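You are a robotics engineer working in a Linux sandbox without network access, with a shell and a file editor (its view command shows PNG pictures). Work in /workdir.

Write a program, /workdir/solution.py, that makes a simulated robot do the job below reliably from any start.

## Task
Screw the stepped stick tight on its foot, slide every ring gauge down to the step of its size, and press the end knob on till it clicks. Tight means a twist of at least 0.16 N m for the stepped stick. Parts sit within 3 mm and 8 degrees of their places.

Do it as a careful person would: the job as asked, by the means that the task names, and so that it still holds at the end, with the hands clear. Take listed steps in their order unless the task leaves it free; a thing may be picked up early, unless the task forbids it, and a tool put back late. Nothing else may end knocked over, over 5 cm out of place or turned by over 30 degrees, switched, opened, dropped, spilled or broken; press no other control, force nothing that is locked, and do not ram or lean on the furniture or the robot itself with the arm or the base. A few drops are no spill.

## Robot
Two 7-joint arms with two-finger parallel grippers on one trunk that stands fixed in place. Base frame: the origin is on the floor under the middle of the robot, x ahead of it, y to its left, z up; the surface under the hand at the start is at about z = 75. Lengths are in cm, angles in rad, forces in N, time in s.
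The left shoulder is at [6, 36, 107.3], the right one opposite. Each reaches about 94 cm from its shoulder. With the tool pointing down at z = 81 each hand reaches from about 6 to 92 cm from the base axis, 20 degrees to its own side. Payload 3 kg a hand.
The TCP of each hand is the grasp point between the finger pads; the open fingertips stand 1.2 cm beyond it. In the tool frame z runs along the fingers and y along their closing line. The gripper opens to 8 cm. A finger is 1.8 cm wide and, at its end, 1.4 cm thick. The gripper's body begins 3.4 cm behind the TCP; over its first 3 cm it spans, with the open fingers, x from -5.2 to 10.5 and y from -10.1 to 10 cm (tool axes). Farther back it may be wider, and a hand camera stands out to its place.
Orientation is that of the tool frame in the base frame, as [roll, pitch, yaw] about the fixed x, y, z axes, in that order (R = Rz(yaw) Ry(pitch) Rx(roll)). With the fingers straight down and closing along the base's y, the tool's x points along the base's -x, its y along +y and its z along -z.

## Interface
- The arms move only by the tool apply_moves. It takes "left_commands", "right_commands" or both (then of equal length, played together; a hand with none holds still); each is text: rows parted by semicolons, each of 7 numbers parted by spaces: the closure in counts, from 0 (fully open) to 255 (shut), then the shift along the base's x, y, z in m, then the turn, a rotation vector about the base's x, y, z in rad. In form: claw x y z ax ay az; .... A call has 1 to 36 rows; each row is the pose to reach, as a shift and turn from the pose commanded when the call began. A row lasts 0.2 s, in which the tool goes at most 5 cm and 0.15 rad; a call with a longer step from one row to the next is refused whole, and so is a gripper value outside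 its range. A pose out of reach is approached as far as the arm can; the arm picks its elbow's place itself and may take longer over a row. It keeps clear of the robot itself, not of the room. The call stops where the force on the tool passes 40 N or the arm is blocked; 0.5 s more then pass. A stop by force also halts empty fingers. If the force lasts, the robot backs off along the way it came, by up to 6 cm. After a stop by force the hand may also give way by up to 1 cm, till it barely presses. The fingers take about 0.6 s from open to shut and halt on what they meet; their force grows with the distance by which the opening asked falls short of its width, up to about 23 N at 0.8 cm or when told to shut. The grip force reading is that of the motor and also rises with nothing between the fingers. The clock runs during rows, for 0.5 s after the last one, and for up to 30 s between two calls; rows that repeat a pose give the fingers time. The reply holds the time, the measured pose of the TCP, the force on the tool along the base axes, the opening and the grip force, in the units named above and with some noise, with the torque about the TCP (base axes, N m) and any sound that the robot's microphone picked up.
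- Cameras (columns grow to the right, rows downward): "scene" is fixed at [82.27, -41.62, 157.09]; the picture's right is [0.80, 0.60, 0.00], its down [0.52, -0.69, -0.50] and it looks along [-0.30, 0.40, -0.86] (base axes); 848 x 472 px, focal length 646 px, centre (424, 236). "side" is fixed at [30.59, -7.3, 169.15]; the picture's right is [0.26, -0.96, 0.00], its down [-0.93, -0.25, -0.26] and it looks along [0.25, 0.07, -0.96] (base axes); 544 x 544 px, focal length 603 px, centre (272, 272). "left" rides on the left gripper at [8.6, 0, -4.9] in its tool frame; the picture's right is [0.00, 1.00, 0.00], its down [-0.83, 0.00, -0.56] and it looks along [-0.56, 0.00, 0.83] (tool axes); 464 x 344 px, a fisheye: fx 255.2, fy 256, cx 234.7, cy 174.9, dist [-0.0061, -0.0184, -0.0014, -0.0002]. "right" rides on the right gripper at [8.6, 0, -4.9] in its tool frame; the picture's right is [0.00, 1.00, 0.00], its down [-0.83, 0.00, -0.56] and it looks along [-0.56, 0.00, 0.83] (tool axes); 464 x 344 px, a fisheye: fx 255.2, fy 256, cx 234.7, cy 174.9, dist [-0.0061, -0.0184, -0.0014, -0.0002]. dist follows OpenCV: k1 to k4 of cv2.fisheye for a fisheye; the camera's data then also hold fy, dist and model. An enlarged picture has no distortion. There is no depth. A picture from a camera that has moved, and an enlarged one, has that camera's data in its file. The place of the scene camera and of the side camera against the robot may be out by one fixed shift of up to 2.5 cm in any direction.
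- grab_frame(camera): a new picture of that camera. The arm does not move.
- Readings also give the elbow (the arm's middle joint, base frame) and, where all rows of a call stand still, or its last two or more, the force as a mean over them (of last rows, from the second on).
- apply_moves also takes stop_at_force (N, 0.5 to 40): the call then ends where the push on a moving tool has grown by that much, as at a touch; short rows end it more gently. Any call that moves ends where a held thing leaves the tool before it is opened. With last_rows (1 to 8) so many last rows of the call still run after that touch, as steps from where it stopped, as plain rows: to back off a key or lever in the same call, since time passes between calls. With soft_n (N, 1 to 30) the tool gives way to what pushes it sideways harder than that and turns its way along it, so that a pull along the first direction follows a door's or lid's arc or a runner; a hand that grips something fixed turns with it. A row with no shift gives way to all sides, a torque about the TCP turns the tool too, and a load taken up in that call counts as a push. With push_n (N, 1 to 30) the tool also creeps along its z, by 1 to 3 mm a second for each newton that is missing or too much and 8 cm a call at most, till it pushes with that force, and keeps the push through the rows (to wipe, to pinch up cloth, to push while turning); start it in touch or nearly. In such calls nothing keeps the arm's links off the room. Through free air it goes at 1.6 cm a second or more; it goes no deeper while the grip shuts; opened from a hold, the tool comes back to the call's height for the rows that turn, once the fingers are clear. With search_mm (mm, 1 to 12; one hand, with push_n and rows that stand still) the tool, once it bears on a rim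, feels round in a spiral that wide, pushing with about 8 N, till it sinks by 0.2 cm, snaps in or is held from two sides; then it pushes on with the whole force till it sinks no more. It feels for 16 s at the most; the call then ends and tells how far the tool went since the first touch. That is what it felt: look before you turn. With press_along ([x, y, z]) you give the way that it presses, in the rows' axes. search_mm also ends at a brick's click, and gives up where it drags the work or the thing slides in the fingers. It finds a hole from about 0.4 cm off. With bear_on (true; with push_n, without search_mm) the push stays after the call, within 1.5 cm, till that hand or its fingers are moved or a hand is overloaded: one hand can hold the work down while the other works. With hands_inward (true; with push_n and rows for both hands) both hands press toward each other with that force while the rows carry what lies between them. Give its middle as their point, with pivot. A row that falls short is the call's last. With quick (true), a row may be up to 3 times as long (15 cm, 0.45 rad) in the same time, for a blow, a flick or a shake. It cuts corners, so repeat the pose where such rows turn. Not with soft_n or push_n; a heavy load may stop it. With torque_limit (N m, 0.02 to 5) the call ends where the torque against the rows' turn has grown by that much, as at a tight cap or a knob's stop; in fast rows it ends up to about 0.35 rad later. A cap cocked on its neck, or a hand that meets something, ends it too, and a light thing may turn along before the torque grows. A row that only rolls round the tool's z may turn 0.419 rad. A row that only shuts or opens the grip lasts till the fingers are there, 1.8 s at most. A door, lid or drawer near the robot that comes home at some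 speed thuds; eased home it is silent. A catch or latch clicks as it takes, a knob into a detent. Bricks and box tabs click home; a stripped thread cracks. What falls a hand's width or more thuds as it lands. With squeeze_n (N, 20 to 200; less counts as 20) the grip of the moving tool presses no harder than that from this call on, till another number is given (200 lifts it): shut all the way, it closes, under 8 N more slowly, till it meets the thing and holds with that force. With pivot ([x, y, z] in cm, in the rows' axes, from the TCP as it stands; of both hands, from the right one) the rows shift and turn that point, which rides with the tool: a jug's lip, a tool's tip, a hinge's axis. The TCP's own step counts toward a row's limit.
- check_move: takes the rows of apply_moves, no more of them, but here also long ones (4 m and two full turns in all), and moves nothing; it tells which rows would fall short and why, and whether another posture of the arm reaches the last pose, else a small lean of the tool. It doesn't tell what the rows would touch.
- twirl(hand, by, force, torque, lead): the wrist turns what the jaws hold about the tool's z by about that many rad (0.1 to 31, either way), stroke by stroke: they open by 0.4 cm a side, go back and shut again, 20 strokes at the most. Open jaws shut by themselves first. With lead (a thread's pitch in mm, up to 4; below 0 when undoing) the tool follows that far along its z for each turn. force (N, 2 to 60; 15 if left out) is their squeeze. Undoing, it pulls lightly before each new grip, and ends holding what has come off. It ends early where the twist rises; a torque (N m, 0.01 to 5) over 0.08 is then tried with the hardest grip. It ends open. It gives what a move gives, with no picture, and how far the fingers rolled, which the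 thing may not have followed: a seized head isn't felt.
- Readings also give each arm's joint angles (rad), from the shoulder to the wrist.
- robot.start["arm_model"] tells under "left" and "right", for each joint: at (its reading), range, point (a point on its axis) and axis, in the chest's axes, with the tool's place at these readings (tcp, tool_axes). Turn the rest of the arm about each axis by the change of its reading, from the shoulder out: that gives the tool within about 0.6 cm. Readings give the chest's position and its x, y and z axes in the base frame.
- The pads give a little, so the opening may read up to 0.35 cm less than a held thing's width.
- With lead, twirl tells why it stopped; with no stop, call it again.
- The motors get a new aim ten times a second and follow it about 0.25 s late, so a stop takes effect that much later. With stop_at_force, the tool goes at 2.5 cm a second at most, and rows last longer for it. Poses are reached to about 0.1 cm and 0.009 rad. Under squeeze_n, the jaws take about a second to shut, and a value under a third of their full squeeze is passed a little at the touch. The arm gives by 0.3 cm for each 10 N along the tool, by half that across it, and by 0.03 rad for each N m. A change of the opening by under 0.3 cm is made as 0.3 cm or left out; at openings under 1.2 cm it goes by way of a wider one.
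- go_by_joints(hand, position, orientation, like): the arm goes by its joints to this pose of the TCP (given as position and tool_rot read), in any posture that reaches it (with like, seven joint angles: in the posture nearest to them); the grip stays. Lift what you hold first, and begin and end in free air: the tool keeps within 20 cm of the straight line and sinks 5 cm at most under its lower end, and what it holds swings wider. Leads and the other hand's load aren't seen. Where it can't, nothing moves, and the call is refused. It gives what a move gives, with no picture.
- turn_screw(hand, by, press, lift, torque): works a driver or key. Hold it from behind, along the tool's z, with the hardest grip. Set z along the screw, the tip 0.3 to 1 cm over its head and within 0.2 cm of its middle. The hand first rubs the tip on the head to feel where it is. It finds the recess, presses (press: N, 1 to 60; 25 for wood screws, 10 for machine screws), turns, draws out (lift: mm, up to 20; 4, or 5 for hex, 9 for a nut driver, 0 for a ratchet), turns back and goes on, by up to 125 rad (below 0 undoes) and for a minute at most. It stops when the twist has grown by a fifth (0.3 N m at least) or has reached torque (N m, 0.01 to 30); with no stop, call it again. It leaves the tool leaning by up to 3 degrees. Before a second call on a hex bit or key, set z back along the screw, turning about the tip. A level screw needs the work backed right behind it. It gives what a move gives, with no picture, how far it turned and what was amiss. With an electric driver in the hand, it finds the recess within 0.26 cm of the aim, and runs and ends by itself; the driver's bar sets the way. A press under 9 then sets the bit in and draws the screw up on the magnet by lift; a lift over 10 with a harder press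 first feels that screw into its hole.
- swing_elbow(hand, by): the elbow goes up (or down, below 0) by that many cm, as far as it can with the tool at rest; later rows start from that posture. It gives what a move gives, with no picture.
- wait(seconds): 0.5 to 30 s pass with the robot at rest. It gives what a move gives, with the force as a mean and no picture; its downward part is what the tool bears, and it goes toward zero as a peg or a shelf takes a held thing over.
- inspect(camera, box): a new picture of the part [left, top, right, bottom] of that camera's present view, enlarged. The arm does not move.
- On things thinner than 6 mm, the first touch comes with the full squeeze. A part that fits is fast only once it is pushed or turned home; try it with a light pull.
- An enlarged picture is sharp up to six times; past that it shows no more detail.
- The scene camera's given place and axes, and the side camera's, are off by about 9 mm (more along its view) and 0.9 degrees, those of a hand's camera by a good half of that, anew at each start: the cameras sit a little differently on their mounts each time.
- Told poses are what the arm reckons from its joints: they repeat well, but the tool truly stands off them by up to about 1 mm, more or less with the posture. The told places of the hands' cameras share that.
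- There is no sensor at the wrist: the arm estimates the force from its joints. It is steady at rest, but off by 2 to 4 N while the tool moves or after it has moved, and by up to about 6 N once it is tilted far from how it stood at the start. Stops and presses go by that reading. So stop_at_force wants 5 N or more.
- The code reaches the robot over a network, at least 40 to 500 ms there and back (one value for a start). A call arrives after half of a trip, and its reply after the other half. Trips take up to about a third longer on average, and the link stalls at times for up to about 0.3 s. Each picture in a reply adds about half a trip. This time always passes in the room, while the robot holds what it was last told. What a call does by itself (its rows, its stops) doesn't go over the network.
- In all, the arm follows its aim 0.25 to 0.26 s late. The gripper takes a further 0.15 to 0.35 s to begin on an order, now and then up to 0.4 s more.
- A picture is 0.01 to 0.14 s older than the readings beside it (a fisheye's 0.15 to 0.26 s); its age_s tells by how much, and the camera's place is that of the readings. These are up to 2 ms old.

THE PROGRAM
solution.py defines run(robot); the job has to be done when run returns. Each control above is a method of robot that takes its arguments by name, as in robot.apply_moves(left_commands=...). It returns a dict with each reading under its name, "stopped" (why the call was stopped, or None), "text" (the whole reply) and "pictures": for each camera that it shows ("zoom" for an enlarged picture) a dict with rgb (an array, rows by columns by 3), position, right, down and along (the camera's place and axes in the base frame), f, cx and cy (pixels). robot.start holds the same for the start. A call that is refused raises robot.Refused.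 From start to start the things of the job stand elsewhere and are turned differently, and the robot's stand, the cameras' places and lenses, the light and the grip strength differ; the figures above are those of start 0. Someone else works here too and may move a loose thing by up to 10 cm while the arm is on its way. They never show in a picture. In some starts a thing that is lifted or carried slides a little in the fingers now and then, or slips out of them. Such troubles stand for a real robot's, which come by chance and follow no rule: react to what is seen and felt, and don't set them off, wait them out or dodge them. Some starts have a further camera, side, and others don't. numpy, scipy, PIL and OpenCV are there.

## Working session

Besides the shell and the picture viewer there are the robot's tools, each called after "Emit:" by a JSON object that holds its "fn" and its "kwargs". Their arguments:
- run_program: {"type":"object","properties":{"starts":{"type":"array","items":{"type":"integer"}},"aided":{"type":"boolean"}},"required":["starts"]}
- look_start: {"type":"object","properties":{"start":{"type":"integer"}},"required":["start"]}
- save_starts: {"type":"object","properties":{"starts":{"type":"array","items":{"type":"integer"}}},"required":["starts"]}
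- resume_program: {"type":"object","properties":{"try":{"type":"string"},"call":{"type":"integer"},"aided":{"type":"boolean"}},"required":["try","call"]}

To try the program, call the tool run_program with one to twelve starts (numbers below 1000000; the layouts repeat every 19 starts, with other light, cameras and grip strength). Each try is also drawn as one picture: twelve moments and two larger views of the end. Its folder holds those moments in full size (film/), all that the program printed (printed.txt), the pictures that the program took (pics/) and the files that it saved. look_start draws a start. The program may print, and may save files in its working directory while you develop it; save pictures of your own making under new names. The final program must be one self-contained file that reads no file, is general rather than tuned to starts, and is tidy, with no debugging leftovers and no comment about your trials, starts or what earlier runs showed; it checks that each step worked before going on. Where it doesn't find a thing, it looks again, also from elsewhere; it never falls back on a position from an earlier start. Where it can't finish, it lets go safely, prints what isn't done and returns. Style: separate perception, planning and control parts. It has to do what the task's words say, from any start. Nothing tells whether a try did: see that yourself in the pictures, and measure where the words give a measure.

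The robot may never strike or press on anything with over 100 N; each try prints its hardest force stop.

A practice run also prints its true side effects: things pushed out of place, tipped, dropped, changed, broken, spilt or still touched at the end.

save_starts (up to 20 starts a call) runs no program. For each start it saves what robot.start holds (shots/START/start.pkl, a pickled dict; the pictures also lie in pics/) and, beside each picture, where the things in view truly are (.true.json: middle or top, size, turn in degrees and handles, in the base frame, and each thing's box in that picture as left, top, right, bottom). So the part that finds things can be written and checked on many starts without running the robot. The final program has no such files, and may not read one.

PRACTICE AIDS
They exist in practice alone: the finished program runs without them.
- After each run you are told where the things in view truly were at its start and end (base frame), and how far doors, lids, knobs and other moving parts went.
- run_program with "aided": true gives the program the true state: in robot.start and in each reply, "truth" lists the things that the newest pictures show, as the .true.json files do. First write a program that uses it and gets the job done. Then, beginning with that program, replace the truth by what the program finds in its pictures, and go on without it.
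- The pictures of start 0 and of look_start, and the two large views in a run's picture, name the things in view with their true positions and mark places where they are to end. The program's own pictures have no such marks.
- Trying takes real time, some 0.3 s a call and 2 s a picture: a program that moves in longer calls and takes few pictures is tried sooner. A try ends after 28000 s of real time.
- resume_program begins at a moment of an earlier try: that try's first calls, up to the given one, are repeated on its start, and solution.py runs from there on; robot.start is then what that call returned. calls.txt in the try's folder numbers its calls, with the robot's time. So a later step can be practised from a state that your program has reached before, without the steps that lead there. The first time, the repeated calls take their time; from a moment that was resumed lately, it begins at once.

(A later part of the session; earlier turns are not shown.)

```bash
cd /workdir/dev; cat p4_colour.py p5_fit.py p6_find.py
```

```text
# ======================================================================================================
# Perception: colours
# ======================================================================================================

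TABLE_TINT = np.array([0.26, -0.29])
USUAL_BRIGHTNESS = 95.0

# For each ring: in which direction (degrees) its tint lies from the table's, within how much, and how far at least.
RING_TINTS = dict(zip(RINGS, [(130, 18, 0.62), (299, 16, 0.25), (215, 22, 0.3), (68, 20, 0.3), (263, 18, 0.25),
                              (0, 22, 0.3), (175, 14, 0.45)]))


def ramp(value, zero, one):
    return np.clip((value - zero) / (one - zero), 0, 1).astype(np.float32)


@once_per_view
def smooth(view):
    return cv2.GaussianBlur(view.rgb.astype(np.float32), (0, 0), 0.8)


def raw_tint(colour):
    """Red and blue against green, in logarithms: it does not change with shade, and grey is zero."""
    log = np.log(colour + 6)
    return log[..., [0, 2]] - log[..., [1]]


def colour_cast(view):
    """The cast of a camera, from a picture that shows mostly table."""
    tints, cast = raw_tint(smooth(view)).reshape(-1, 2) - TABLE_TINT, np.zeros(2)
    for spread in (0.22, 0.12, 0.06, 0.05):
        near = tints[np.linalg.norm(tints - cast, axis=1) < spread]
        cast = np.median(near, axis=0) if len(near) else cast
    return cast


@once_per_view
def tint(view):
    return (raw_tint(smooth(view)) - view.mount.cast).astype(np.float32)


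@once_per_view
def off_wood(view):
    """For each pixel how far its tint is from the table's, and in which direction (degrees)."""
    a, b = np.moveaxis(tint(view) - TABLE_TINT, -1, 0)
    return np.hypot(a, b), np.degrees(np.arctan2(b, a))


@once_per_view
def table_brightness(view):
    green = smooth(view)[..., 1]
    wood = green[(off_wood(view)[0] < 0.06) & (green > 35)]
    return np.median(wood) if len(wood) > 4000 else USUAL_BRIGHTNESS


@once_per_view
def lightness(view):
    """Brightness with the table's in this picture as 1."""
    return smooth(view)[..., 1] / table_brightness(view)


@once_per_view
def greyness(view):
    return ramp(np.linalg.norm(tint(view), axis=-1), 0.30, 0.17)


@once_per_view
def looks_wooden(view):
    coloured = ramp(np.linalg.norm(tint(view), axis=-1), 0.22, 0.28)
    return coloured * ramp(off_wood(view)[0], 0.27, 0.2) * ramp(lightness(view), 0.12, 0.22)


@once_per_view
def looks_dark(view):
    dull = ramp(np.linalg.norm(tint(view), axis=-1), 0.5, 0.4)
    return np.maximum(greyness(view) * ramp(lightness(view), 1.5, 1.1), dull * ramp(lightness(view), 0.55, 0.35))


@once_per_view
def looks_metal(view):
    return greyness(view) * ramp(lightness(view), 0.5, 0.9)


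@once_per_view
def has_tint_of(view, ring):
    direction, spread, least = RING_TINTS[ring]
    distance, angle = off_wood(view)
    return ramp(distance, least - 0.1, least + 0.05) * ramp(np.abs((angle - direction + 180) % 360 - 180),
                                                            spread + 8, spread - 2)


@once_per_view
def looks_like(view, shape):
    """For each pixel how much it looks like the part; of a ring, the bright face most."""
    if shape in RING_TINTS:
        tinted, brightness = has_tint_of(view, shape), smooth(view).max(axis=-1)
        face = np.percentile(brightness[tinted > 0.5], 90) if (tinted > 0.5).any() else 255
        return tinted * ramp(brightness, -0.3 * face, face)
    if shape is KNOB:
        return looks_dark(view) * ramp(lightness(view), 1.3, 0.2)
    return looks_metal(view) if shape is STICK else looks_dark(view)

# ======================================================================================================
# Perception: fitting a part to the edges in pictures
# ======================================================================================================

def expected_edges(part, eye):
    """Where the part should show edges, and the direction off the part at each."""
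    shape = part.shape
    if shape is STICK and not part.lies:
        # Upright, its sides mirror the table; only the collar's top and the chamfers stand out.
        return part.visible_rims(eye, [(low, wide) for low, _, wide, narrow in shape.slabs if narrow < wide])
    points, outward = part.silhouette(eye)
    if shape.bore:
        face = shape.length if (eye - part.middle) @ part.axis > 0 else 0.0
        rim, off = part.visible_rims(eye, [(face, shape.radius), (face, shape.bore)])
        far = np.abs((points - part.at(face)) @ part.axis) > 0.01
        points, outward = np.vstack([points[far], rim]), np.vstack([outward[far], off])
    return points, outward


@dataclass
class Edges:
    """Points of a part (in its own frame) with the picture's edges found for them."""
    view: View
    local: np.ndarray
    pixels: np.ndarray
    normals: np.ndarray
    scale: float
    sought: int

    def misses(self, frame, camera):
        """How far each point lies from its edge, in cm at the part."""
        shown = self.view.project(frame.to_world(self.local), camera)
        return np.sum((shown - self.pixels) * self.normals, axis=1) / self.scale


def find_edges(view, part, reach, others):
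    """Seek the picture's edge within reach of each place where one is expected and no other part hides it."""
    camera, scale = view.pose, view.scale_at(part.middle)
    points, outward = expected_edges(part, camera.p)
    pixels = view.project(points, camera)
    normals = unit(view.project(points + 0.02 * outward, camera) - pixels)
    keep = view.inside(pixels, 4)
    for other in others:
        keep &= ~other.hit_by(points, unit(camera.p - points))
    points, pixels, normals = points[keep], pixels[keep], normals[keep]
    if len(points) < 8:
        return None
    span = int(np.ceil(max(2.0, reach * scale)))
    offsets = np.arange(-span - 3, span + 4)
    lines = pixels[:, None] + offsets[:, None] * normals[:, None]
    colour, like = sample(smooth(view), lines), sample(looks_like(view, part.shape), lines)
    contrast = np.linalg.norm(colour[:, 4:-2] - colour[:, 2:-4], axis=-1)
    leaving = np.clip(like[:, :-6] + like[:, 1:-5] - like[:, 5:-1] - like[:, 6:], 0, None) / 2
    score = contrast / (contrast + 25) * leaving * np.exp(-0.5 * (offsets[3:-3] / span) ** 2)
    best, rows = score.argmax(axis=1), np.arange(len(points))
    found = score[rows, best] > 0.04
    padded = np.pad(contrast, ((0, 0), (2, 2)))
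    best = best + 1 + np.argmax([padded[rows, best + k] for k in (1, 2, 3)], axis=0)
    before, peak, after = (padded[rows, best + k] for k in (-1, 0, 1))
    fine = np.clip((after - before) / (2 * np.maximum(2 * peak - before - after, 1e-6)), -1, 1)
    pixels = pixels + (best - 2 - span + fine)[:, None] * normals
    return Edges(view, part.frame.to_local(points[found]), pixels[found], normals[found], scale, len(points))


def fit_part(part, views, reaches, freedom=(1, 1, 1, 0.5, 0.5), others=(), mount=None):
    """Move the part till it lies on the edges in all views, seeking them ever nearer (reaches).

    freedom is how far each of its three shifts and two leans may be off (0: not at all). With a mount, the
    camera's error is fitted along. Gives the part, and the share of its expected edges that were met."""
    first, share = part, 0.0
    spread = np.concatenate([freedom, [0.5, 0.5, 1.0] + [0.012] * 3 if mount else np.zeros(6)])
    free = np.flatnonzero(spread)
    for reach in reaches:
        edges = [e for e in (find_edges(view, part, reach, others) for view in views) if e is not None]
        if sum(len(e.pixels) for e in edges) < 10:
            return part, 0.0
        frame, middle, sideways = part.frame, part.middle, np.array(across(part.axis))
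        so_far = np.concatenate([middle - first.middle, sideways @ (part.axis - first.axis),
                                 mount.error if mount else np.zeros(6)])

        def misses(change):
            lean = turn(np.cross(part.axis, change[3:5] @ sideways))
            moved = Pose(middle + change[:3] + lean @ (frame.p - middle), lean @ frame.R)
            return np.concatenate([e.misses(moved, e.view.mount.correct(e.view.told, change[5:])) for e in edges])

        miss = misses(np.zeros(11))
        J = np.array([(misses(np.eye(11)[k] * 1e-4) - miss) / 1e-4 for k in free]).T
        grain = np.concatenate([np.full(len(e.pixels), max(0.012, 0.7 / e.scale)) for e in edges])
        step = np.zeros(len(free))
        for width in (1.0, 0.5, 0.3, 0.2, 0.2):
            noise = np.maximum(grain, reach * width)
            weight = 0.1 / (1 + ((miss + J @ step) / noise) ** 2) ** 2 / noise ** 2
            step = -np.linalg.solve(J.T @ (J * weight[:, None]) + np.diag(spread[free] ** -2.0),
                                    J.T @ (weight * miss) + so_far[free] / spread[free] ** 2)
        change = np.zeros(11)
        change[free] = step
        part = part.moved(change[:5])
        if mount:
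            mount.error = mount.error + change[5:]
        share = np.sum(np.abs(miss + J @ step) < np.clip(2 * grain, 0.04, 0.1)) / sum(e.sought for e in edges)
    return part, float(share)


def slide_to_shoulders(stick, views, reach):
    """Move a lying stick along its axis till its shoulders lie on the dark lines across it in the views.

    Gives the stick, and how plainly the lines and both ends show there (0 to 1)."""
    heights, shifts = np.arange(-4.0, STICK.length + 4.0, 0.04), np.arange(-reach, reach, 0.04)
    shoulders = COLLAR + STEP * np.arange(1, STEP_COUNT + 1) - 0.05
    lines, ends = [], []
    for view in views:
        toward = unit(np.cross(stick.axis, np.cross(view.pose.p - stick.middle, stick.axis)))
        front = turn(np.outer(np.linspace(-0.6, 0.6, 9), stick.axis)) @ toward
        radii = np.interp(heights, *STICK.profile.T)
        pixels = view.project(stick.at(heights[:, None, None]) + radii[:, None, None] * front)
        seen = view.inside(pixels).all(axis=1)
        light = np.log(sample(lightness(view), pixels) + 0.05)
        dip = np.median(ndimage.median_filter(light, (17, 1)) - light, axis=1)
        dip = ndimage.gaussian_filter1d(np.clip(dip / 0.15, 0, 1), 1.0)
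        metal = sample(looks_metal(view), pixels).mean(axis=1)

        def read(values, places):
            return np.interp(np.add.outer(shifts, places), heights, np.where(seen, values, np.nan))

        lines.append(read(dip, shoulders))
        ends += [read(metal, [0.3, 0.8]) - read(metal, [-0.6, -1.1]),
                 read(metal, [13.2, 13.6]) - read(metal, [14.4, 14.9])]
    lines, ends = (np.ma.masked_invalid(np.hstack(rows)).mean(axis=1).filled(0) for rows in (lines, ends))
    score = (0.2 + 0.8 * lines) * np.clip(0.3 + ends, 0.1, 1.0)
    return replace(stick, origin=stick.at(shifts[score.argmax()])), float(score.max())

# ======================================================================================================
# Perception: finding things on the table
# ======================================================================================================

class Grid:
    """Cells over the table: rows run along x, columns along y."""

    CORNER, EXTENT = np.array([24.0, -78.0]), np.array([82.0, 156.0])

    def __init__(self, scale):
        self.scale = scale
        self.shape = tuple((self.EXTENT * scale).astype(int))

    def pixel_of(self, points):
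        return ((np.asarray(points)[..., :2] - self.CORNER) * self.scale)[..., ::-1]

    def point_at(self, pixels, height=0.0):
        flat = np.asarray(pixels, float)[..., ::-1] / self.scale + self.CORNER
        return np.concatenate([flat, np.full(flat.shape[:-1] + (1,), TABLE + height)], axis=-1)

    def points(self, height=0.0):
        return self.point_at(np.moveaxis(np.indices(self.shape)[::-1], 0, -1), height)

    def disc(self, radius):
        size = 2 * round(radius * self.scale) + 1
        return cv2.getStructuringElement(cv2.MORPH_ELLIPSE, (size, size))


class Overview:
    """The pictures from one station, laid out on the table's plane. The later ones cover the earlier."""

    grid = Grid(8)

    def __init__(self, views):
        self.mount, self.eye, self.maps = views[0].mount, views[0].pose.p, {}
        self.rgb = np.zeros(self.grid.shape + (3,), np.float32)
        points = self.grid.points()
        for view in views:
            pixels = view.project(points)
            seen = view.inside(pixels, 2)
            self.rgb[seen] = sample(view.rgb, pixels[seen]) * (USUAL_BRIGHTNESS / table_brightness(view))

    def pixel_of(self, points):
        """Where points above the table show."""
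        rays = points - self.eye
        return self.grid.pixel_of(self.eye + rays * (TABLE - self.eye[2]) / rays[..., 2:])

    def point_at(self, pixel, height):
        """The point at a height above the table that shows at a pixel."""
        below = self.grid.point_at(pixel)
        return below + (self.eye - below) * height / (self.eye[2] - TABLE)


def dilated(mask, disc):
    return cv2.dilate(mask.astype(np.uint8), disc) > 0


def eroded(mask, disc):
    return cv2.erode(mask.astype(np.uint8), disc) > 0


def blobs(mask, least):
    """The pixels of each patch of a mask that has at least so many, the largest first."""
    _, labels, stats, _ = cv2.connectedComponentsWithStats(mask.astype(np.uint8))
    found = [np.argwhere(labels[top:top + height, left:left + width] == k)[:, ::-1] + (left, top)
             for k, (left, top, width, height, area) in enumerate(stats) if k and area >= least]
    return sorted(found, key=len, reverse=True)


def peaks(score, least, apart, count):
    """The best pixels of a score map, so far apart."""
    score, found = np.array(score, np.float32), []
    while len(found) < count and score.max() > least:
        found.append(cv2.minMaxLoc(score)[3])
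        cv2.circle(score, found[-1], int(apart), least - 1.0, -1)
    return found


def mean_between(image, inner, outer):
    """For each pixel of an overview's map the mean over the band between two radii about it."""
    reach = int(outer * Overview.grid.scale)
    radius = np.hypot(*np.mgrid[-reach:reach + 1, -reach:reach + 1]) / Overview.grid.scale
    band = ((radius >= inner) & (radius <= outer)).astype(np.float32)
    return cv2.filter2D(image.astype(np.float32), -1, band / band.sum())


@once_per_view
def on_table(overview):
    """Where the table shows, or something small that lies on it."""
    wood = eroded(looks_wooden(overview) > 0.5, overview.grid.disc(0.25))
    labels = ndimage.label(wood)[0]
    table = labels == np.argmax(np.bincount(labels[wood], minlength=2))
    bridged = dilated(table, overview.grid.disc(2.5))
    bridged[[0, -1]] = bridged[:, [0, -1]] = False
    return eroded(ndimage.binary_fill_holes(bridged), overview.grid.disc(2.2))


def guess_foot(overviews):
    """The dark disc with wood around it."""
    scores = [mean_between(looks_dark(o), 0, 4.5) * mean_between(looks_wooden(o), 5.3, 6.5) * on_table(o)
              for o in overviews]
    overview, score = max(zip(overviews, scores), key=lambda pair: pair[1].max())
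    for pixel in peaks(score, 0.35, 1, 1):
        return Part(FOOT, overview.point_at(pixel, 0.5) - 0.5 * UP, UP)
    return None


def guess_ring(overview, ring):
    grid, found = overview.grid, []
    tinted = (has_tint_of(overview, ring) > 0.5) & on_table(overview)
    joined = eroded(dilated(tinted, grid.disc(0.4)), grid.disc(0.4))
    for pixels in blobs(joined, 0.35 * grid.scale ** 2):
        centre, radius = cv2.minEnclosingCircle(pixels.astype(np.float32))
        if 0.55 * ring.radius < radius / grid.scale < ring.radius + 1.0:
            found.append(Part.around(ring, overview.point_at(centre, 0.7), UP))
    return found[:2]


def standing_out(image, radius):
    """By how much a spot of this radius is higher in a map than nearly all that is around it."""
    patch = mean_between(image, 0, 0.4)
    steps = (circle(radius + 1.0, 12)[:, :2] * Overview.grid.scale).astype(int)
    return mean_between(image, 0, radius) - np.sort([np.roll(patch, step, axis=(0, 1)) for step in steps], axis=0)[-3]


def over_foot(overview, foot, rim):
    places = np.moveaxis(np.indices(overview.grid.shape)[::-1], 0, -1)
    return np.linalg.norm(places - overview.pixel_of(foot.at(0.5)), axis=-1) < (FOOT.radius + rim) * overview.grid.scale


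def guess_knob(overview, foot):
    """Small dark grey spots. Over the foot, which is dark too, spots that are darker still."""
    apart = 2.5 * overview.grid.scale
    alone = standing_out(looks_dark(overview), 0.85) * on_table(overview)
    darker = standing_out(-np.log(np.clip(lightness(overview), 0.15, 1.0)), 0.85) * over_foot(overview, foot, 1.5)
    darker *= mean_between(looks_dark(overview), 0, 0.85) > 0.75
    return [Part.around(KNOB, overview.point_at(pixel, height), UP)
            for score, least, height in ((alone, 0.25, 1.0), (darker, 0.12, 1.6))
            for pixel in peaks(score, least, apart, 2)]


def guess_stick(overview, foot):
    """Grey tapering streaks. Over the foot, which is grey too, only what is bright counts."""
    grey = ramp(off_wood(overview)[0], 0.08, 0.2) * ramp(np.linalg.norm(tint(overview), axis=-1), 0.38, 0.28)
    grey *= ramp(lightness(overview) - 0.7 * over_foot(overview, foot, 0.6), 0.4, 0.7)
    coarse = Grid(overview.grid.scale // 2)
    grey, allowed = (cv2.resize(m.astype(np.float32), coarse.shape[::-1], interpolation=cv2.INTER_AREA)
                     for m in (grey, on_table(overview)))
    x, y = np.mgrid[-9 * coarse.scale:9 * coarse.scale + 1, -9 * coarse.scale:9 * coarse.scale + 1] / coarse.scale
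    headings, scores = np.radians(np.arange(0, 360, 6)), []
    for heading in headings:
        height = x * np.cos(heading) + y * np.sin(heading) + STICK.length / 2
        outside = np.abs(y * np.cos(heading) - x * np.sin(heading)) - np.interp(height, *STICK.profile.T)
        outside = np.maximum(outside, np.abs(height - STICK.length / 2) - STICK.length / 2)
        body, around = outside < 0, (outside > 0.4) & (outside < 1.6)
        scores.append(cv2.filter2D(grey, -1, (body / body.sum() - 1.3 * around / around.sum()).astype(np.float32)))
    best = np.argmax(scores, axis=0)
    return [Part.around(STICK, overview.point_at(2 * np.array(pixel) + 0.5, 1.5), level(headings[best[pixel[::-1]]]))
            for pixel in peaks(np.max(scores, axis=0) * allowed, 0.15, 6 * coarse.scale, 2)]


def guess(overview, shape, foot):
    """Rough places where a loose part may be, the likeliest first."""
    if shape is STICK:
        return guess_stick(overview, foot)
    return guess_knob(overview, foot) if shape is KNOB else guess_ring(overview, shape)


def sharpest_views(views, point, radius):
    """For each place of a camera the view that shows a ball about a point largest."""
    best = {}
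    for view in sorted(views, key=lambda view: view.focal):
        if view.inside(view.project(point), radius * view.scale_at(point)):
            best[tuple(np.round(view.told.p))] = view
    return list(best.values())


SETTLING = (0.9, 0.6, 0.35, 0.2, 0.12, 0.08)

# Tilt (degrees) and height of the middle of the lying stick, with either end on the table or on something low.
STICK_RESTS = [(96, 1.2), (90, 1.65), (101, 1.7), (85, 2.2), (96, 2.2)]


def lying_stick(rough, tilt, height):
    axis = np.sin(np.radians(tilt)) * unit(rough.axis * (1, 1, 0)) + np.cos(np.radians(tilt)) * UP
    return Part.around(STICK, np.append(rough.middle[:2], TABLE + height), axis)


def settle_stick(rough, views, others):
    """The lying stick fitted to the views at its height and tilt, and how well it fits."""
    stick, _ = fit_part(rough, views, SETTLING[:3], (1, 1, 0, 0.2, 0), others)
    stick, _ = slide_to_shoulders(stick, views, 2.4)
    stick, share = fit_part(stick, views, SETTLING[2:], (1, 1, 0, 0.2, 0), others)
    stick, plainness = slide_to_shoulders(stick, views, 0.8)
    return stick, np.sqrt(share * plainness)


def settle(rough, views, others, lean):
    """A ring or the knob fitted to the views, and how well it fits."""
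    part, share = fit_part(rough, views, SETTLING, (1, 1, 1, lean, lean), others)
    if part.shape is KNOB and share:
        body = part.middle + 0.5 * np.vstack([np.eye(3), -np.eye(3)])
        share *= np.mean([sample(looks_dark(view), view.project(body)) for view in views])
    return part, share


def other_ways_to_lie(rough):
    """How else a ring or the knob may lie about a rough place."""
    leans = [(90, 8)] if rough.shape is KNOB else [(30, 6), (60, 6), (88, 4)]
    return [Part.around(rough.shape, rough.middle + 0.2 * UP, turn(np.radians(lean) * way) @ UP)
            for lean, count in leans for way in circle(1.0, count)]


def best_of(fits):
    return max(fits, key=lambda fit: fit[1], default=(None, 0.0))


def fit_near(rough, views, others):
    """How a part lies near a rough place, and how well that fits the views."""
    views = sharpest_views(views, rough.middle, rough.shape.length / 2 + 1.0)
    if not views:
        return rough, 0.0
    if rough.shape is STICK:
        return best_of(settle_stick(lying_stick(rough, *rest), views, others) for rest in STICK_RESTS)
    flat, share = settle(rough, views, others, 0.0)
    if share > 0.75:
        return flat, share
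    leaning, better = best_of(settle(way, views, others, 0.5) for way in other_ways_to_lie(rough))
    return (leaning, better) if better > share + 0.08 else (flat, share)


def locate(roughs, views, others):
    """The place near any of the rough ones where a part fits the views best, and how well it fits."""
    return best_of(fit_near(rough, views, others) for k, rough in enumerate(roughs)
                   if all(np.linalg.norm(rough.origin - earlier.origin) > 0.6 for earlier in roughs[:k]))
```

```bash
cd /workdir/dev; cat p6_relief.py p6_scene.py
```

```text
# ======================================================================================================
# Perception: how high things stand on the table
# ======================================================================================================

class Relief:
    """How high things reach above the table, cell by cell. The stand's upright parts keep their exact shape."""

    grid = Grid(5)
    WALL = 150.0

    def __init__(self, heights, stand=()):
        self.heights, self.stand, self.widened = heights, stand, {}

    def cells_of(self, points):
        cells = np.clip(np.rint(self.grid.pixel_of(points)).astype(int), 0, np.array(self.grid.shape[::-1]) - 1)
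        return cells[..., 1], cells[..., 0]

    def with_parts(self, parts, stand=()):
        heights = self.heights.copy()
        for part in parts:
            points = part.frame.to_world(part.shape.surface)
            np.maximum.at(heights, self.cells_of(points), points[:, 2] - TABLE)
        return Relief(heights, stand)

    def within(self, margin):
        """For each cell the greatest height within a margin of it."""
        if margin not in self.widened:
            self.widened[margin] = cv2.dilate(self.heights, self.grid.disc(margin))
        return self.widened[margin]

    def top_under(self, points, margin, off_stand=None):
        """The z of the highest thing within a margin of each point; the stand may have a margin of its own."""
        top = TABLE + self.within(margin)[self.cells_of(points)]
        if self.stand:
            distance = np.linalg.norm((points - self.stand[0].origin)[..., :2], axis=-1) - (off_stand or margin)
            for part in self.stand:
                near = distance < part.shape.radius
                top[near] = np.maximum(top[near], part.origin[2] + part.shape.height_at(distance[near]))
        return top

    def lowest(self, places, rotations, cloud, margin, off_stand=None):
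        """For N tool poses the lowest z of the TCP at which a cloud of points (tool frame) clears everything."""
        offsets = cloud.astype(np.float32) @ np.swapaxes(rotations, -1, -2).astype(np.float32)
        points = offsets + np.asarray(places, np.float32)[..., None, :]
        return np.max(self.top_under(points, margin, off_stand) - offsets[..., 2], axis=-1)


def outside_board(points, sides):
    """How far points (in a board's own frame) lie outside its outline."""
    return np.max(np.abs(points[..., :2]) - np.array(sides) / 2, axis=-1)


def board_heights(overviews):
    """The heights of the boards, which are found as rectangles of lighter wood."""
    grid = Relief.grid
    tops = grid.points(BOARD_TOP)
    light = np.min([sample(np.where(looks_wooden(o) > 0.5, np.clip(lightness(o), 0.8, 2.0), 9).astype(np.float32),
                           o.pixel_of(tops)) for o in overviews], axis=0)
    light = np.log(np.where(light > 2.0, 1.0, light))
    around = grid.point_at(np.moveaxis(np.mgrid[-65:66, -65:66][::-1], 0, -1)) - grid.point_at([0, 0])
    heights = np.zeros(grid.shape, np.float32)
    for sides, peg_top, pegs in BOARDS:
        finds = []
        for angle in np.radians(np.arange(0, 90 if sides[0] == sides[1] else 180, 1.5)):
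            outside = outside_board(around @ turn(angle * UP), sides)
            edge = -np.clip(outside / 0.15, -1, 1) * (np.abs(outside) < 0.8)
            edge = np.where(edge > 0, edge / edge[edge > 0].sum(), edge / -edge[edge < 0].sum())
            _, score, _, pixel = cv2.minMaxLoc(cv2.filter2D(light, -1, edge.astype(np.float32)))
            finds.append((Pose(grid.point_at(pixel), turn(angle * UP)), score))
        pose, score = best_of(finds)
        if score > 0.2:
            local = pose.to_local(tops)[..., :2]
            board = outside_board(local, sides) < 0.05
            on_peg = np.linalg.norm(local[board][:, None] - pegs, axis=-1).min(axis=1) < PEG_RADIUS + 0.05
            heights[board], light[board] = np.where(on_peg, peg_top, BOARD_TOP), 0.0
    return heights


def free_of_clutter(overview, parts):
    """Where the overview shows the table, a board or one of the parts."""
    grid, known = overview.grid, np.zeros(overview.grid.shape, np.uint8)
    for part in parts:
        pixels = overview.pixel_of(part.frame.to_world(part.shape.sparse_surface))
        cv2.fillConvexPoly(known, cv2.convexHull(np.rint(pixels).astype(np.int32)), 1)
    near_table = dilated(on_table(overview), grid.disc(0.3))
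    free = near_table & ((looks_wooden(overview) > 0.5) | dilated(known, grid.disc(0.6)))
    return eroded(dilated(free, grid.disc(0.5)), grid.disc(0.5))


def clutter_heights(overviews, parts):
    """How high all else may be: up to where the table was seen through the air above it.

    Small things are not much higher than wide, and what hides all the table behind it leans back like a leaflet."""
    grid = Relief.grid
    masks = [free_of_clutter(overview, parts).astype(np.float32) for overview in overviews]
    heights = np.full(grid.shape, LEAFLET_TOP, np.float32)
    for height in (20, 15, 12, 10, 8, 7, 6, 5, 4, 3, 2, 1, 0):
        points = grid.points(height)
        for overview, mask in zip(overviews, masks):
            pixels = overview.pixel_of(points)
            inside = np.all((pixels >= 0) & (pixels < mask.shape[::-1]), axis=-1)
            heights[inside & (sample(mask, pixels) > 0.5)] = height
    bare = heights == 0
    half_width = cv2.dilate(ndimage.distance_transform_edt(~bare).astype(np.float32), grid.disc(4)) / grid.scale
    behind = np.cumsum(bare[::-1], axis=0)[::-1] == 0
    leaning_back = 0.3 + LEAFLET_SLOPE * np.cumsum(behind, axis=0) / grid.scale
    leaning_back = cv2.dilate(leaning_back.astype(np.float32), np.ones((1, 2 * grid.scale + 1)))
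    heights = np.minimum(heights, np.where(behind, leaning_back, 3.2 * half_width))
    heights[np.cumsum(bare, axis=0) == 0] = 0
    heights[:, bare.sum(axis=0) < 8 * grid.scale] = Relief.WALL
    return heights

# ======================================================================================================
# Perception: the whole scene, and checks on the stand
# ======================================================================================================

@dataclass
class Scene:
    """What is where: the foot, the fixed ground, the loose parts by shape, and the parts on the stand."""
    foot: Part
    ground: Relief
    loose: dict
    stand: list

    def place_of(self, shape):
        return Part(shape, self.foot.at(BOSS_TOP + shape.seat), UP)

    def parts(self, *without):
        return [part for part in (self.foot, *self.stand, *self.loose.values()) if part.shape not in without]

    def relief(self, *without):
        return self.ground.with_parts([part for part in self.loose.values() if part.shape not in without], self.stand)

    def off_foot(self, part):
        """How far a part's middle is from the foot's axis."""
        return float(np.linalg.norm((part.middle - self.foot.origin)[:2]))


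CLOSE_IN = (0.6, 0.35, 0.2, 0.12, 0.08, 0.05)


def least_share(shape):
    """How well a part must fit its pictures to count as found."""
    return {STICK: 0.27, KNOB: 0.45}.get(shape, 0.33)


def overlaps(part, other):
    """Whether a part's middle lies within another part, or in its bore."""
    x, y, z = other.frame.to_local(part.middle)
    return -0.4 < z < other.shape.length + 0.4 and np.hypot(x, y) < other.shape.radius_at(z) + 0.3


def rested(part, ground):
    """A part that stands flat just over or in the ground, put exactly on it."""
    rim = part.origin + circle(0.8 * part.shape.radius, 12)
    top = np.median(ground.top_under(rim, 0.0))
    if part.tilt < 0.02 and abs(part.origin[2] - top) < 0.3:
        return replace(part, origin=np.append(part.origin[:2], top))
    return part


def read_scene(stations, foot, stand):
    """The scene from the pictures of each station, given the foot and what is on it."""
    overviews = [Overview(views) for views, _ in stations]
    views = [view for pictures in stations for view in itertools.chain(*pictures)]
    ground = Relief(board_heights(overviews)).with_parts([foot])
    loose = {}
    for shape in LOOSE[len(stand):]:
        known = [*stand, *loose.values()]
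        roughs = [rough for overview in overviews for rough in guess(overview, shape, foot)
                  if shape is not KNOB or not any(overlaps(rough, other) for other in known)]
        part, share = locate(roughs, views, [foot, *known])
        if share > least_share(shape):
            loose[shape] = rested(part, ground)
    clutter = clutter_heights(overviews, [foot, *stand, *loose.values()])
    return Scene(foot, Relief(np.maximum(ground.heights, clutter)), loose, stand)


def rough_scene(stations):
    """The foot's rough place and a cautious relief, from cameras whose errors aren't known yet; or None."""
    overviews = [Overview(views) for views, _ in stations]
    foot = guess_foot(overviews)
    if foot is None:
        return None
    roughs = [rough for overview in overviews for shape in LOOSE for rough in guess(overview, shape, foot)[:1]]
    return Scene(foot, Relief(np.maximum(clutter_heights(overviews, [foot, *roughs]), 3.5)), {}, [])


def find_again(part, view, others):
    """A lying part fitted to a close view at its known height, and how well it fits."""
    if part.shape is STICK and part.lies:
        return settle_stick(part, [view], others)
    lean = 0.1 if part.tilt > 0.02 else 0.0
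    return fit_part(part, [view], SETTLING, (1, 1, 0, lean, lean), others)


def find_in_hand(part, views):
    """A held part fitted to views from that hand's camera, and how well it fits."""
    lean = 0.0 if part.shape is KNOB else 0.3
    return best_of(fit_part(replace(part, origin=part.at(slide)), views, CLOSE_IN, (0.5, 0.5, 0.5, lean, lean))
                   for slide in (0.0, -0.4))


def axis_as_seen(top, views, others):
    """How far sideways the foot or the mounted stick shows from where it is known to be."""
    seen, share = fit_part(top, views, CLOSE_IN[2:], (0.15, 0.15, 0, 0, 0), others)
    shift = seen.origin - top.origin
    return shift if share > 0.15 and np.linalg.norm(shift) < 0.35 else np.zeros(3)


def stick_on_foot(view, scene):
    """How far over its place a side view shows the stick standing on the foot; or None."""
    place = scene.place_of(STICK)
    stick, share = best_of(fit_part(replace(place, origin=place.at(rise)), [view], CLOSE_IN[1:4], (0, 0, 0.4, 0.05, 0.05))
                           for rise in (0.0, 0.5))
    return stick.origin[2] - place.origin[2] if share > least_share(STICK) else None


def facing(part, view, angles):
    """Level directions at these angles from the one that leads from an upright part to the camera."""
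    return turn(np.outer(angles, UP)) @ unit((view.pose.p - part.origin) * (1, 1, 0))


def height_on_stick(view, shape, stick):
    """At which height of the upright stick a side view shows the lower end of a ring or the knob; or None."""
    heights = np.arange(0.5, STICK.length + 3.0, 0.05)
    skin = stick.at(heights[:, None, None]) + shape.radius * facing(stick, view, np.linspace(-0.9, 0.9, 13))
    like = looks_dark(view) if shape is KNOB else has_tint_of(view, shape)
    band = sample(like, view.project(skin)).mean(axis=1) * (heights > shape.seat - 1.0)
    step = np.concatenate([np.full(6, -0.5 / 6), np.full(14, 1 / 14)])
    score = np.correlate(band, step)
    return heights[score.argmax() + 6] - 0.025 if score.max() > 0.35 else None


def ink_on_stick(view, stick):
    """The printed numbers on the side of the upright stick that faces the camera, unrolled."""
    heights = COLLAR + np.add.outer(STEP * np.arange(4), np.arange(0.3, STEP - 0.15, 0.03))
    radii = np.interp(heights, *STICK.profile.T)[..., None, None]
    pixels = view.project(stick.at(heights[..., None, None]) + radii * facing(stick, view, np.linspace(-1.1, 1.1, 90)))
    light = np.log(sample(lightness(view), pixels) + 0.05)
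    ink = np.clip(ndimage.grey_closing(light, (1, 13, 13)) - light - 0.15, 0, 0.5) * view.inside(pixels)
    return ndimage.gaussian_filter(ink, (0, 3, 2))


def has_turned(before, after, stick):
    """Whether the numbers on the stick have moved between two views from the same place."""
    first, second = (ink_on_stick(view, stick).ravel() for view in (before, after))
    return unit(first) @ unit(second) < 0.75
```

```bash
cd /workdir/dev; cat p7_plan.py p8_arm.py
```

```text
# ======================================================================================================
# Planning
# ======================================================================================================

HEADINGS = np.radians(np.arange(-180, 180, 10))
MOST_DROP = 3.5
THREADING_TILT = np.radians(38)


def stacked(poses):
    return np.array([pose.p for pose in poses]), np.array([pose.R for pose in poses])


def by_cost(cost, count):
    """The indices of the lowest finite costs, the lowest first."""
    return [k for k in np.argsort(cost)[:count] if np.isfinite(cost[k])]


def strain(arm, places, rotations):
    """A cost for N tool poses that grows toward the limits of the arm's reach, and is infinite beyond."""
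    joints, reached = arm.kinematics.elbow_up(places, rotations)
    return np.where(reached, 5 * np.maximum(0.45 - arm.kinematics.slack(joints), 0), np.inf)


def off_easy_heading(arm, headings):
    """How far headings are from the one at which the hand points away from its own shoulder."""
    return np.abs(wrap(headings + 0.35 * arm.side))


def hand_cloud(opening, load=None):
    """Points on the whole hand and on what it holds."""
    held = [load.frame.to_world(load.shape.sparse_surface)] if load else []
    return np.vstack([HAND_BODY, finger_points(opening, 0.1), *held])


def is_clear(relief, poses, cloud, margin=1.0):
    places, rotations = stacked(poses)
    return bool(np.all(relief.lowest(places, rotations, cloud, margin) + 0.2 < places[:, 2]))


def routes(start, goal, relief, cloud):
    """Paths from one pose to another that rise just clear of what lies between, the best first."""
    for margin, laps in itertools.product((1.6, 0.8), (0, 1, -1)):
        places, rotations = stacked([start, *poses_between(start, goal, laps, step=1.5, step_angle=0.06)])
        needed = ndimage.maximum_filter1d(relief.lowest(places, rotations, cloud, margin) + margin, 5)
        z = np.maximum(places[:, 2], needed)
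        places[:, 2] = np.minimum(np.maximum.accumulate(z), np.maximum.accumulate(z[::-1])[::-1])
        if z.max() < TABLE + 60:
            kept = [0, *range(0, len(z) - 1, 2), -1, -1]
            corners = [start, *(Pose(places[k], rotations[k]) for k in kept), goal]
            yield [pose for a, b in zip(corners, corners[1:]) for pose in poses_between(a, b, step=3.2)]


def looking_at(arm, point, heading, tilt, distance, off_middle=0.0):
    """The tool pose at which the arm's camera sees a point from a distance."""
    axes = tool_axes(np.radians(heading), np.radians(tilt))
    camera = axes @ arm.camera.R
    return Pose(point - unit(camera[:, 2] + off_middle * camera[:, 0]) * distance - axes @ arm.camera.p, axes)


def side_views(scene, arm):
    """Poses from which the arm's camera sees the whole stand from the side."""
    poses = [looking_at(arm, scene.foot.at(9.0), arm.side * heading, tilt, 20.0)
             for tilt in (78, 66) for heading in (-25, -45, 0, 25)]
    return [pose for pose in poses if is_clear(scene.relief(), [pose], hand_cloud(8.0))]


def calibration_views(scene, arm):
    """Poses that show the foot from near and far and from several sides."""
    poses = [looking_at(arm, scene.foot.at(1.0), arm.side * heading, *rest) for heading, *rest in
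             [(0, 34, 32), (0, 34, 18), (30, 45, 20, 0.25), (90, 10, 19, -0.3), (180, 0, 20), (180, 0, 30, 0.3)]]
    return [pose for pose in poses if is_clear(scene.relief(), [pose], hand_cloud(0.0), margin=2.0)]


def held_tilt(held):
    """The tilt that the tool has when the part it holds is upright."""
    return float(np.arctan2(held.axis[0], -held.axis[2]))


def as_held(part, pose):
    """A part in the frame of the tool. A ring is the same either way up, and is taken the way that suits."""
    held = part.seen_from(pose)
    return held.flipped() if part.shape.bore and not -0.9 < held_tilt(held) <= np.pi - 0.9 else held


@dataclass(frozen=True)
class Grasp:
    arm: "Arm"
    part: Part
    pose: Pose
    opening: float
    width: float
    cost: float

    @property
    def held(self):
        return as_held(self.part, self.pose)


def grasp_poses(part, grip, relief, opening, width, margin):
    """Tool poses with the pads on a stretch of the part and the hand clear of all else, and a cost for each."""
    closing = circle(1.0, 72 if abs(part.axis[2]) < 0.5 else 36) @ part.frame.R.T
    closing = closing[np.abs(closing[:, 2]) < 0.45]
    down = unit(closing * closing[:, 2:] - UP)
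    plumb = np.stack([np.cross(closing, down), closing, down], axis=-1)
    tilts, shifts = np.array(list(itertools.product((-14, 0, 12, 24, 32, 38), (0.0, -0.35, 0.35)))).T
    rotations = (plumb[:, None] @ turn(np.outer(np.radians(tilts), [0, 1, 0]))).reshape(-1, 3, 3)
    places = (part.at(np.mean(grip)) + 0.3 * UP + shifts[:, None] * plumb[:, None, :, 0]).reshape(-1, 3)
    places[:, 2] = np.max([places[:, 2],
                           relief.lowest(places, rotations, finger_points(opening, width), margin) + 0.1,
                           relief.lowest(places, rotations, HAND_BODY, margin + 0.6) + 0.1], axis=0)
    line = part.at(np.linspace(*grip, 12)[:, None])
    overlap = on_pads((line - places[:, None]) @ rotations).mean(axis=1)
    cost = 4 * (1 - overlap) + np.tile(np.abs(shifts), len(plumb)) + 2 * np.abs(rotations[:, 2, 1])
    good = overlap > (0.9 if part.shape is STICK else 0.4)
    return places[good], rotations[good], cost[good]


def best_tilt(shape):
    """A ring is best held aslant, so that the stick passes the hand."""
    return THREADING_TILT if shape.bore else 0.0


def plan_grasps(scene, arms, part, tilt=0.0, grip=None, shunned=()):
    """Ways to take a part from above, the best first. Those like the shunned ones come late."""
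    grip, relief, grasps = grip or part.shape.grip, scene.relief(part.shape), []
    width = 2 * part.shape.radius_at(np.mean(grip))
    for play, margin, risk in ((1.2, 0.4, 0.0), (0.7, 0.2, 1.0), (0.7, 0.0, 2.5)):
        places, rotations, cost = grasp_poses(part, grip, relief, width + play, width, margin)
        if not len(cost):
            continue
        poses = [Pose(p, R) for p, R in zip(places, rotations)]
        tilts = (np.arcsin(rotations[:, 2, 0]) if part.shape is STICK
                 else np.array([held_tilt(as_held(part, pose)) for pose in poses]))
        cost += risk + 2.5 * np.abs(tilts - tilt)
        for failed in shunned:
            if failed.part.shape is part.shape:
                cost += 2.0 * np.abs(rotations[:, :, 1] @ failed.pose.R[:, 1]) ** 8
        for arm in arms:
            far_side = np.maximum(-arm.side * part.middle[1] / 15 + 0.5, 0)
            total = (cost + far_side + 0.2 * off_easy_heading(arm, np.arctan2(rotations[:, 1, 0], rotations[:, 0, 0]))
                     + np.maximum(strain(arm, places, rotations), strain(arm, places + 8 * UP, rotations)))
            grasps += [Grasp(arm, part, poses[k], width + play, width, total[k]) for k in by_cost(total, 25)]
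    return sorted(grasps, key=lambda grasp: grasp.cost)


def upright_axes(held, headings):
    """The tool's axes at these headings that hold a part upright."""
    axes = tool_axes(0.0, held_tilt(held))
    return turn(np.multiply.outer(headings, UP)) @ turn_onto(axes @ held.axis, UP) @ axes


def seating(scene, held, opening, headings):
    """Tool poses at these headings that hold a part in its place, and how far over each the hand must stop."""
    rotations = upright_axes(held, headings)
    places = scene.place_of(held.shape).origin - rotations @ held.origin
    relief, width = scene.relief(held.shape), 2 * held.shape.radius_at(np.mean(held.shape.grip))
    lowest = np.maximum(relief.lowest(places, rotations, HAND_BODY, 1.6, off_stand=0.2) + 0.3,
                        relief.lowest(places, rotations, finger_points(opening, width), 0.4, off_stand=0.1) + 0.1)
    return places, rotations, np.maximum(lowest - places[:, 2], 0)


def can_be_seated(scene, grasp):
    """Whether a ring or the knob can go to its place just as it is grasped."""
    held = grasp.held
    if held.shape is KNOB:
        return grasp.part.tilt < 0.1
    return seating(scene, held, grasp.opening, np.zeros(1))[2][0] < MOST_DROP


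def entry_height(scene, shape):
    """How far over its place a part meets the stud or the stick's tip."""
    return STUD_TOP - BOSS_TOP if shape is STICK else STICK.length - shape.seat


def plan_hovering(scene, arm, held, opening, gap):
    """Poses that hold a part in line with the stand, a gap over the stud or the tip, the best first."""
    places, rotations, drops = seating(scene, held, opening, HEADINGS)
    above = places + (entry_height(scene, held.shape) + gap) * UP
    cost = (drops + 0.5 * off_easy_heading(arm, HEADINGS)
            + np.maximum(strain(arm, places, rotations), strain(arm, above, rotations)))
    return [Pose(above[k], rotations[k]) for k in by_cost(cost, 8) if drops[k] < MOST_DROP + 2]


def plan_lowering(scene, pose, held, opening):
    """How far over its place a held part is, and the lowest that the hand can bring it at this heading."""
    heading = np.arctan2(pose.R[1, 0], pose.R[0, 0])
    over = pose.to_world(held.origin)[2] - scene.place_of(held.shape).origin[2]
    return over, seating(scene, held, opening, np.array([heading]))[2][0]


def erecting_path(grasp):
    """The way from a grasp of the lying stick's top step to the stick standing on its collar."""
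    stick, start = grasp.part, grasp.pose
    hinge = unit(np.cross(stick.axis, UP))
    rim = stick.origin - STICK.radius * np.cross(hinge, stick.axis)
    grip = stick.at(np.mean(STICK.grip))
    lean = turn_vector(turn_onto(start.R[:, 2], -UP))
    path = []
    for share in np.linspace(0, 1, 25)[1:]:
        righted = turn(share * lean)
        place = rim + turn(share * stick.tilt * hinge) @ (grip - rim) + righted @ (start.p - grip)
        path.append(Pose(place, righted @ start.R))
    return path


def can_be_erected(scene, grasp):
    """Whether the stick stands already, or can swing upright between the pads with the hand clear all the way."""
    if not grasp.part.lies:
        return True
    return abs(grasp.pose.R[2, 1]) < 0.05 and is_clear(scene.relief(STICK), erecting_path(grasp)[2:], HAND_BODY)


def free_spots(scene, part):
    """Places on the bare table with room for the hand all around, the nearest to a part first."""
    grid, relief = Relief.grid, scene.relief(part.shape)
    room = ndimage.distance_transform_edt(relief.heights == 0)[::5, ::5] / grid.scale - part.shape.length / 2
    spots = grid.points()[::5, ::5]
    off_foot = np.linalg.norm((spots - scene.foot.origin)[..., :2], axis=-1)
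    allowed = ((spots[..., 0] > 40) & (spots[..., 0] < scene.foot.origin[0] + 3) & (np.abs(spots[..., 1]) < 36)
               & (off_foot > 13 + part.shape.length / 2) & (room > 2.0))
    cost = np.linalg.norm(spots - part.middle, axis=-1) + 12 * np.maximum(4.5 - room, 0)
    return [spots[row, column] for column, row in peaks(np.where(allowed, -cost, -999), -998, 5, 4)]


def at_rest(part):
    """How a part comes to lie when it is let go just over the bare table."""
    if part.shape is STICK and part.lies:
        return lying_stick(part, *STICK_RESTS[0])
    return Part(part.shape, np.append(part.middle[:2], TABLE), UP)


def plan_setting_down(scene, arm, held, opening):
    """Poses that lay a held part on a free spot: the stick as it is, the others as flat as the hand can."""
    now, relief = arm.pose, scene.relief(held.shape)
    heading = now.swing_and_twist()[1]
    if held.shape is STICK:
        rotations = turn(np.outer(HEADINGS - heading, UP)) @ now.R
    else:
        rotations = tool_axes(HEADINGS, np.clip(held_tilt(held), -0.25, THREADING_TILT + 0.05))
    plans = []
    for spot in free_spots(scene, held.carried_by(now)):
        places = spot - rotations @ held.middle
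        places[:, 2] = relief.lowest(places, rotations, hand_cloud(opening, held), 0.6) + 0.05
        cost = (10 * (places[:, 2] - places[:, 2].min()) + 0.3 * np.abs(wrap(HEADINGS - heading))
                + strain(arm, places, rotations))
        plans += [Pose(places[k], rotations[k]) for k in by_cost(cost, 3) if places[k, 2] < places[:, 2].min() + 0.3]
    return plans


COLLAR_OPENING = 5.0


def on_collar(foot, heading):
    """The tool pose that takes the collar with the pads' corners, leaned so that the camera passes the stick."""
    axes = turn(np.radians(8) * level(heading)) @ tool_axes(heading, np.radians(40))
    to_corner = axes @ [-np.sin(np.radians(40)), 0.0, np.cos(np.radians(40))]
    return Pose(foot.at(BOSS_TOP + 1.25) - 0.65 * to_corner - 0.25 * level(heading), axes)


def plan_tightening(scene, arms):
    """Strokes that turn the collar clockwise, each as an arm and its poses, the best first."""
    poses = [on_collar(scene.foot, heading) for heading in HEADINGS]
    places, rotations = stacked(poses)
    relief = replace(scene, stand=[]).relief(STICK)
    blocked = places[:, 2] < np.maximum(relief.lowest(places, rotations, HAND_BODY, 0.8) + 0.1,
                                        relief.lowest(places, rotations, finger_points(COLLAR_OPENING), 0.2) + 0.1)
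    plans = []
    for arm in arms:
        cost = np.where(blocked, np.inf, strain(arm, places, rotations) + 0.3 * off_easy_heading(arm, HEADINGS))
        for count, shortness in ((6, 0.0), (4, 1.5)):
            worst = np.max([np.roll(cost, back) for back in range(count)], axis=0) + shortness
            plans += [(worst[k], arm, [on_collar(scene.foot, HEADINGS[k] - np.radians(5 * n))
                                       for n in range(2 * count - 1)]) for k in by_cost(worst, 3)]
    return [plan[1:] for plan in sorted(plans, key=lambda plan: plan[0])]

# ======================================================================================================
# Control
# ======================================================================================================

class Setback(Exception):
    """A step did not come out as planned."""


class Arm:
    """One arm with its gripper and camera. Its poses are in the frame that both arms share."""

    FULL_OPENING = 8.0
    MOST_ROWS = 36
    SMALLEST_BOX = 78

    def __init__(self, robot, hand):
        start = robot.start
        self.robot, self.hand, self.readings = robot, hand, start
        self.side = 1 if hand == "left" else -1
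        self.parking = Pose(np.array([42.0, 36.0 * self.side, 118.0]), tool_axes(np.pi, 0.0))
        self.mount = Mount()
        self.kinematics = Kinematics(start["arm_model"][hand], start["chest position"], start["chest axes"])
        self.lens = start["pictures"][hand]
        camera = camera_pose(self.lens)
        self.camera = Pose(self.pose.to_local(camera.p), self.pose.R.T @ camera.R)
        self.opening, self.shut, self.load, self.parked = self.FULL_OPENING, False, None, False

    def reading(self, name):
        return np.array(self.readings[f"{self.hand}_{name}"], float)

    @property
    def pose(self):
        axes = Rotation.from_euler("xyz", self.reading("tool_rot")).as_matrix()
        return Pose(self.reading("position") + self.mount.offset, axes)

    @property
    def joints(self):
        return self.reading("joint angles")

    @property
    def width(self):
        return float(self.reading("width"))

    @property
    def heard_click(self):
        return any(line.startswith("heard") and ("snap" in line or "click" in line)
                   for line in self.readings["text"].splitlines())

    def call(self, control, **arguments):
        try:
            return getattr(self.robot, control)(**arguments)
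        except self.robot.Refused as refusal:
            raise Setback(f"{control} was refused: {refusal}") from None

    def rows(self, path):
        """The rows for a path, as the argument of a move."""
        now, closure = self.pose, 255 if self.shut else round(255 * (1 - self.opening / self.FULL_OPENING))
        rows, last = [], np.zeros(3)
        for pose in path:
            short = turn_vector(pose.R @ now.R.T)
            last = min(short, short - 2 * np.pi * unit(short), key=lambda vector: np.linalg.norm(vector - last))
            rows.append([*(pose.p - now.p) / 100, *last])
        return {f"{self.hand}_commands": ";".join(f"{closure} " + " ".join(f"{v:.5f}" for v in row) for row in rows)}

    def can_follow(self, path):
        """Whether the robot itself finds that the arm reaches the poses of a path."""
        stride = -(-len(path) // self.MOST_ROWS)
        return "fall short" not in self.call("check_move", **self.rows(path[::-1][::stride][::-1]))["text"]

    def follow(self, path, touch=None):
        """Go along a path. With a touch (N), stop at such a push; tells whether that happened."""
        options = {"stop_at_force": touch} if touch else {}
        path, self.parked = list(path), False
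        while path:
            now = self.pose
            leg = list(itertools.takewhile(lambda pose: np.linalg.norm(turn_vector(pose.R @ now.R.T)) < 2.8,
                                           path[:self.MOST_ROWS - 1]))
            path = path[len(leg):]
            self.readings = self.call("apply_moves", **self.rows(leg + leg[-1:]), **options)
            stopped = self.readings["stopped"]
            if stopped and touch and "as much as was asked" in stopped:
                return True
            if stopped:
                raise Setback(f"the {self.hand} arm was stopped: {stopped}")
            if np.linalg.norm(self.pose.p - leg[-1].p) > 1.2:
                raise Setback(f"the {self.hand} arm fell short")
        return False

    def go_straight(self, goal, step=3.0, touch=None):
        return self.follow(poses_between(self.pose, goal, step=step), touch)

    def rise(self, height, step=3.0, touch=None):
        """Go straight up, or down if the height is below zero."""
        return self.go_straight(self.pose.shifted(height * UP), step, touch)

    def set_fingers(self, shut):
        self.shut = shut
        self.readings = self.call("apply_moves", **self.rows([self.pose] * 3))

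    def open(self, opening=None):
        """Let go, and open as wide as asked or as the fingers were before they shut."""
        self.opening, self.load = opening or self.opening, None
        self.set_fingers(shut=False)

    def grip(self, width):
        """Shut the fingers on something that should be this wide."""
        self.set_fingers(shut=True)
        if not -0.4 < self.width - width < 0.3:
            raise Setback(f"the fingers shut to {self.width:.1f} cm instead of {width:.1f} cm")

    def lift_elbow(self):
        self.readings = self.call("swing_elbow", hand=self.hand, by=10)

    def rest(self):
        self.readings = self.call("wait", seconds=0.5)

    def twirl(self, angle):
        self.readings = self.call("twirl", hand=self.hand, by=angle, force=20, torque=0.22, lead=THREAD_PITCH_MM)

    def picture_of(self, point, radius):
        """An enlarged picture of a ball of this radius about a point."""
        pose, lens = self.pose.shifted(-self.mount.offset), self.lens
        local = self.mount.correct(Pose(pose.to_world(self.camera.p), pose.R @ self.camera.R)).to_local(point)
        size = np.array(lens["rgb"].shape[1::-1])
        half = np.clip(lens["f"] * np.arctan2(radius, np.linalg.norm(local)), self.SMALLEST_BOX / 2, size.min() / 2)
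        centre = (lens["cx"], lens["cy"]) + lens["f"] * angle_between(local, UP) * unit(local[:2])
        centre = np.clip(centre, half, size - half)
        box = np.clip(np.round([centre - half, centre + half]), 0, size).astype(int).ravel().tolist()
        zoom = self.call("inspect", camera=self.hand, box=box)["pictures"]["zoom"]
        return View(zoom["rgb"], camera_pose(zoom), zoom["f"], (zoom["cx"], zoom["cy"]), self.mount)
```

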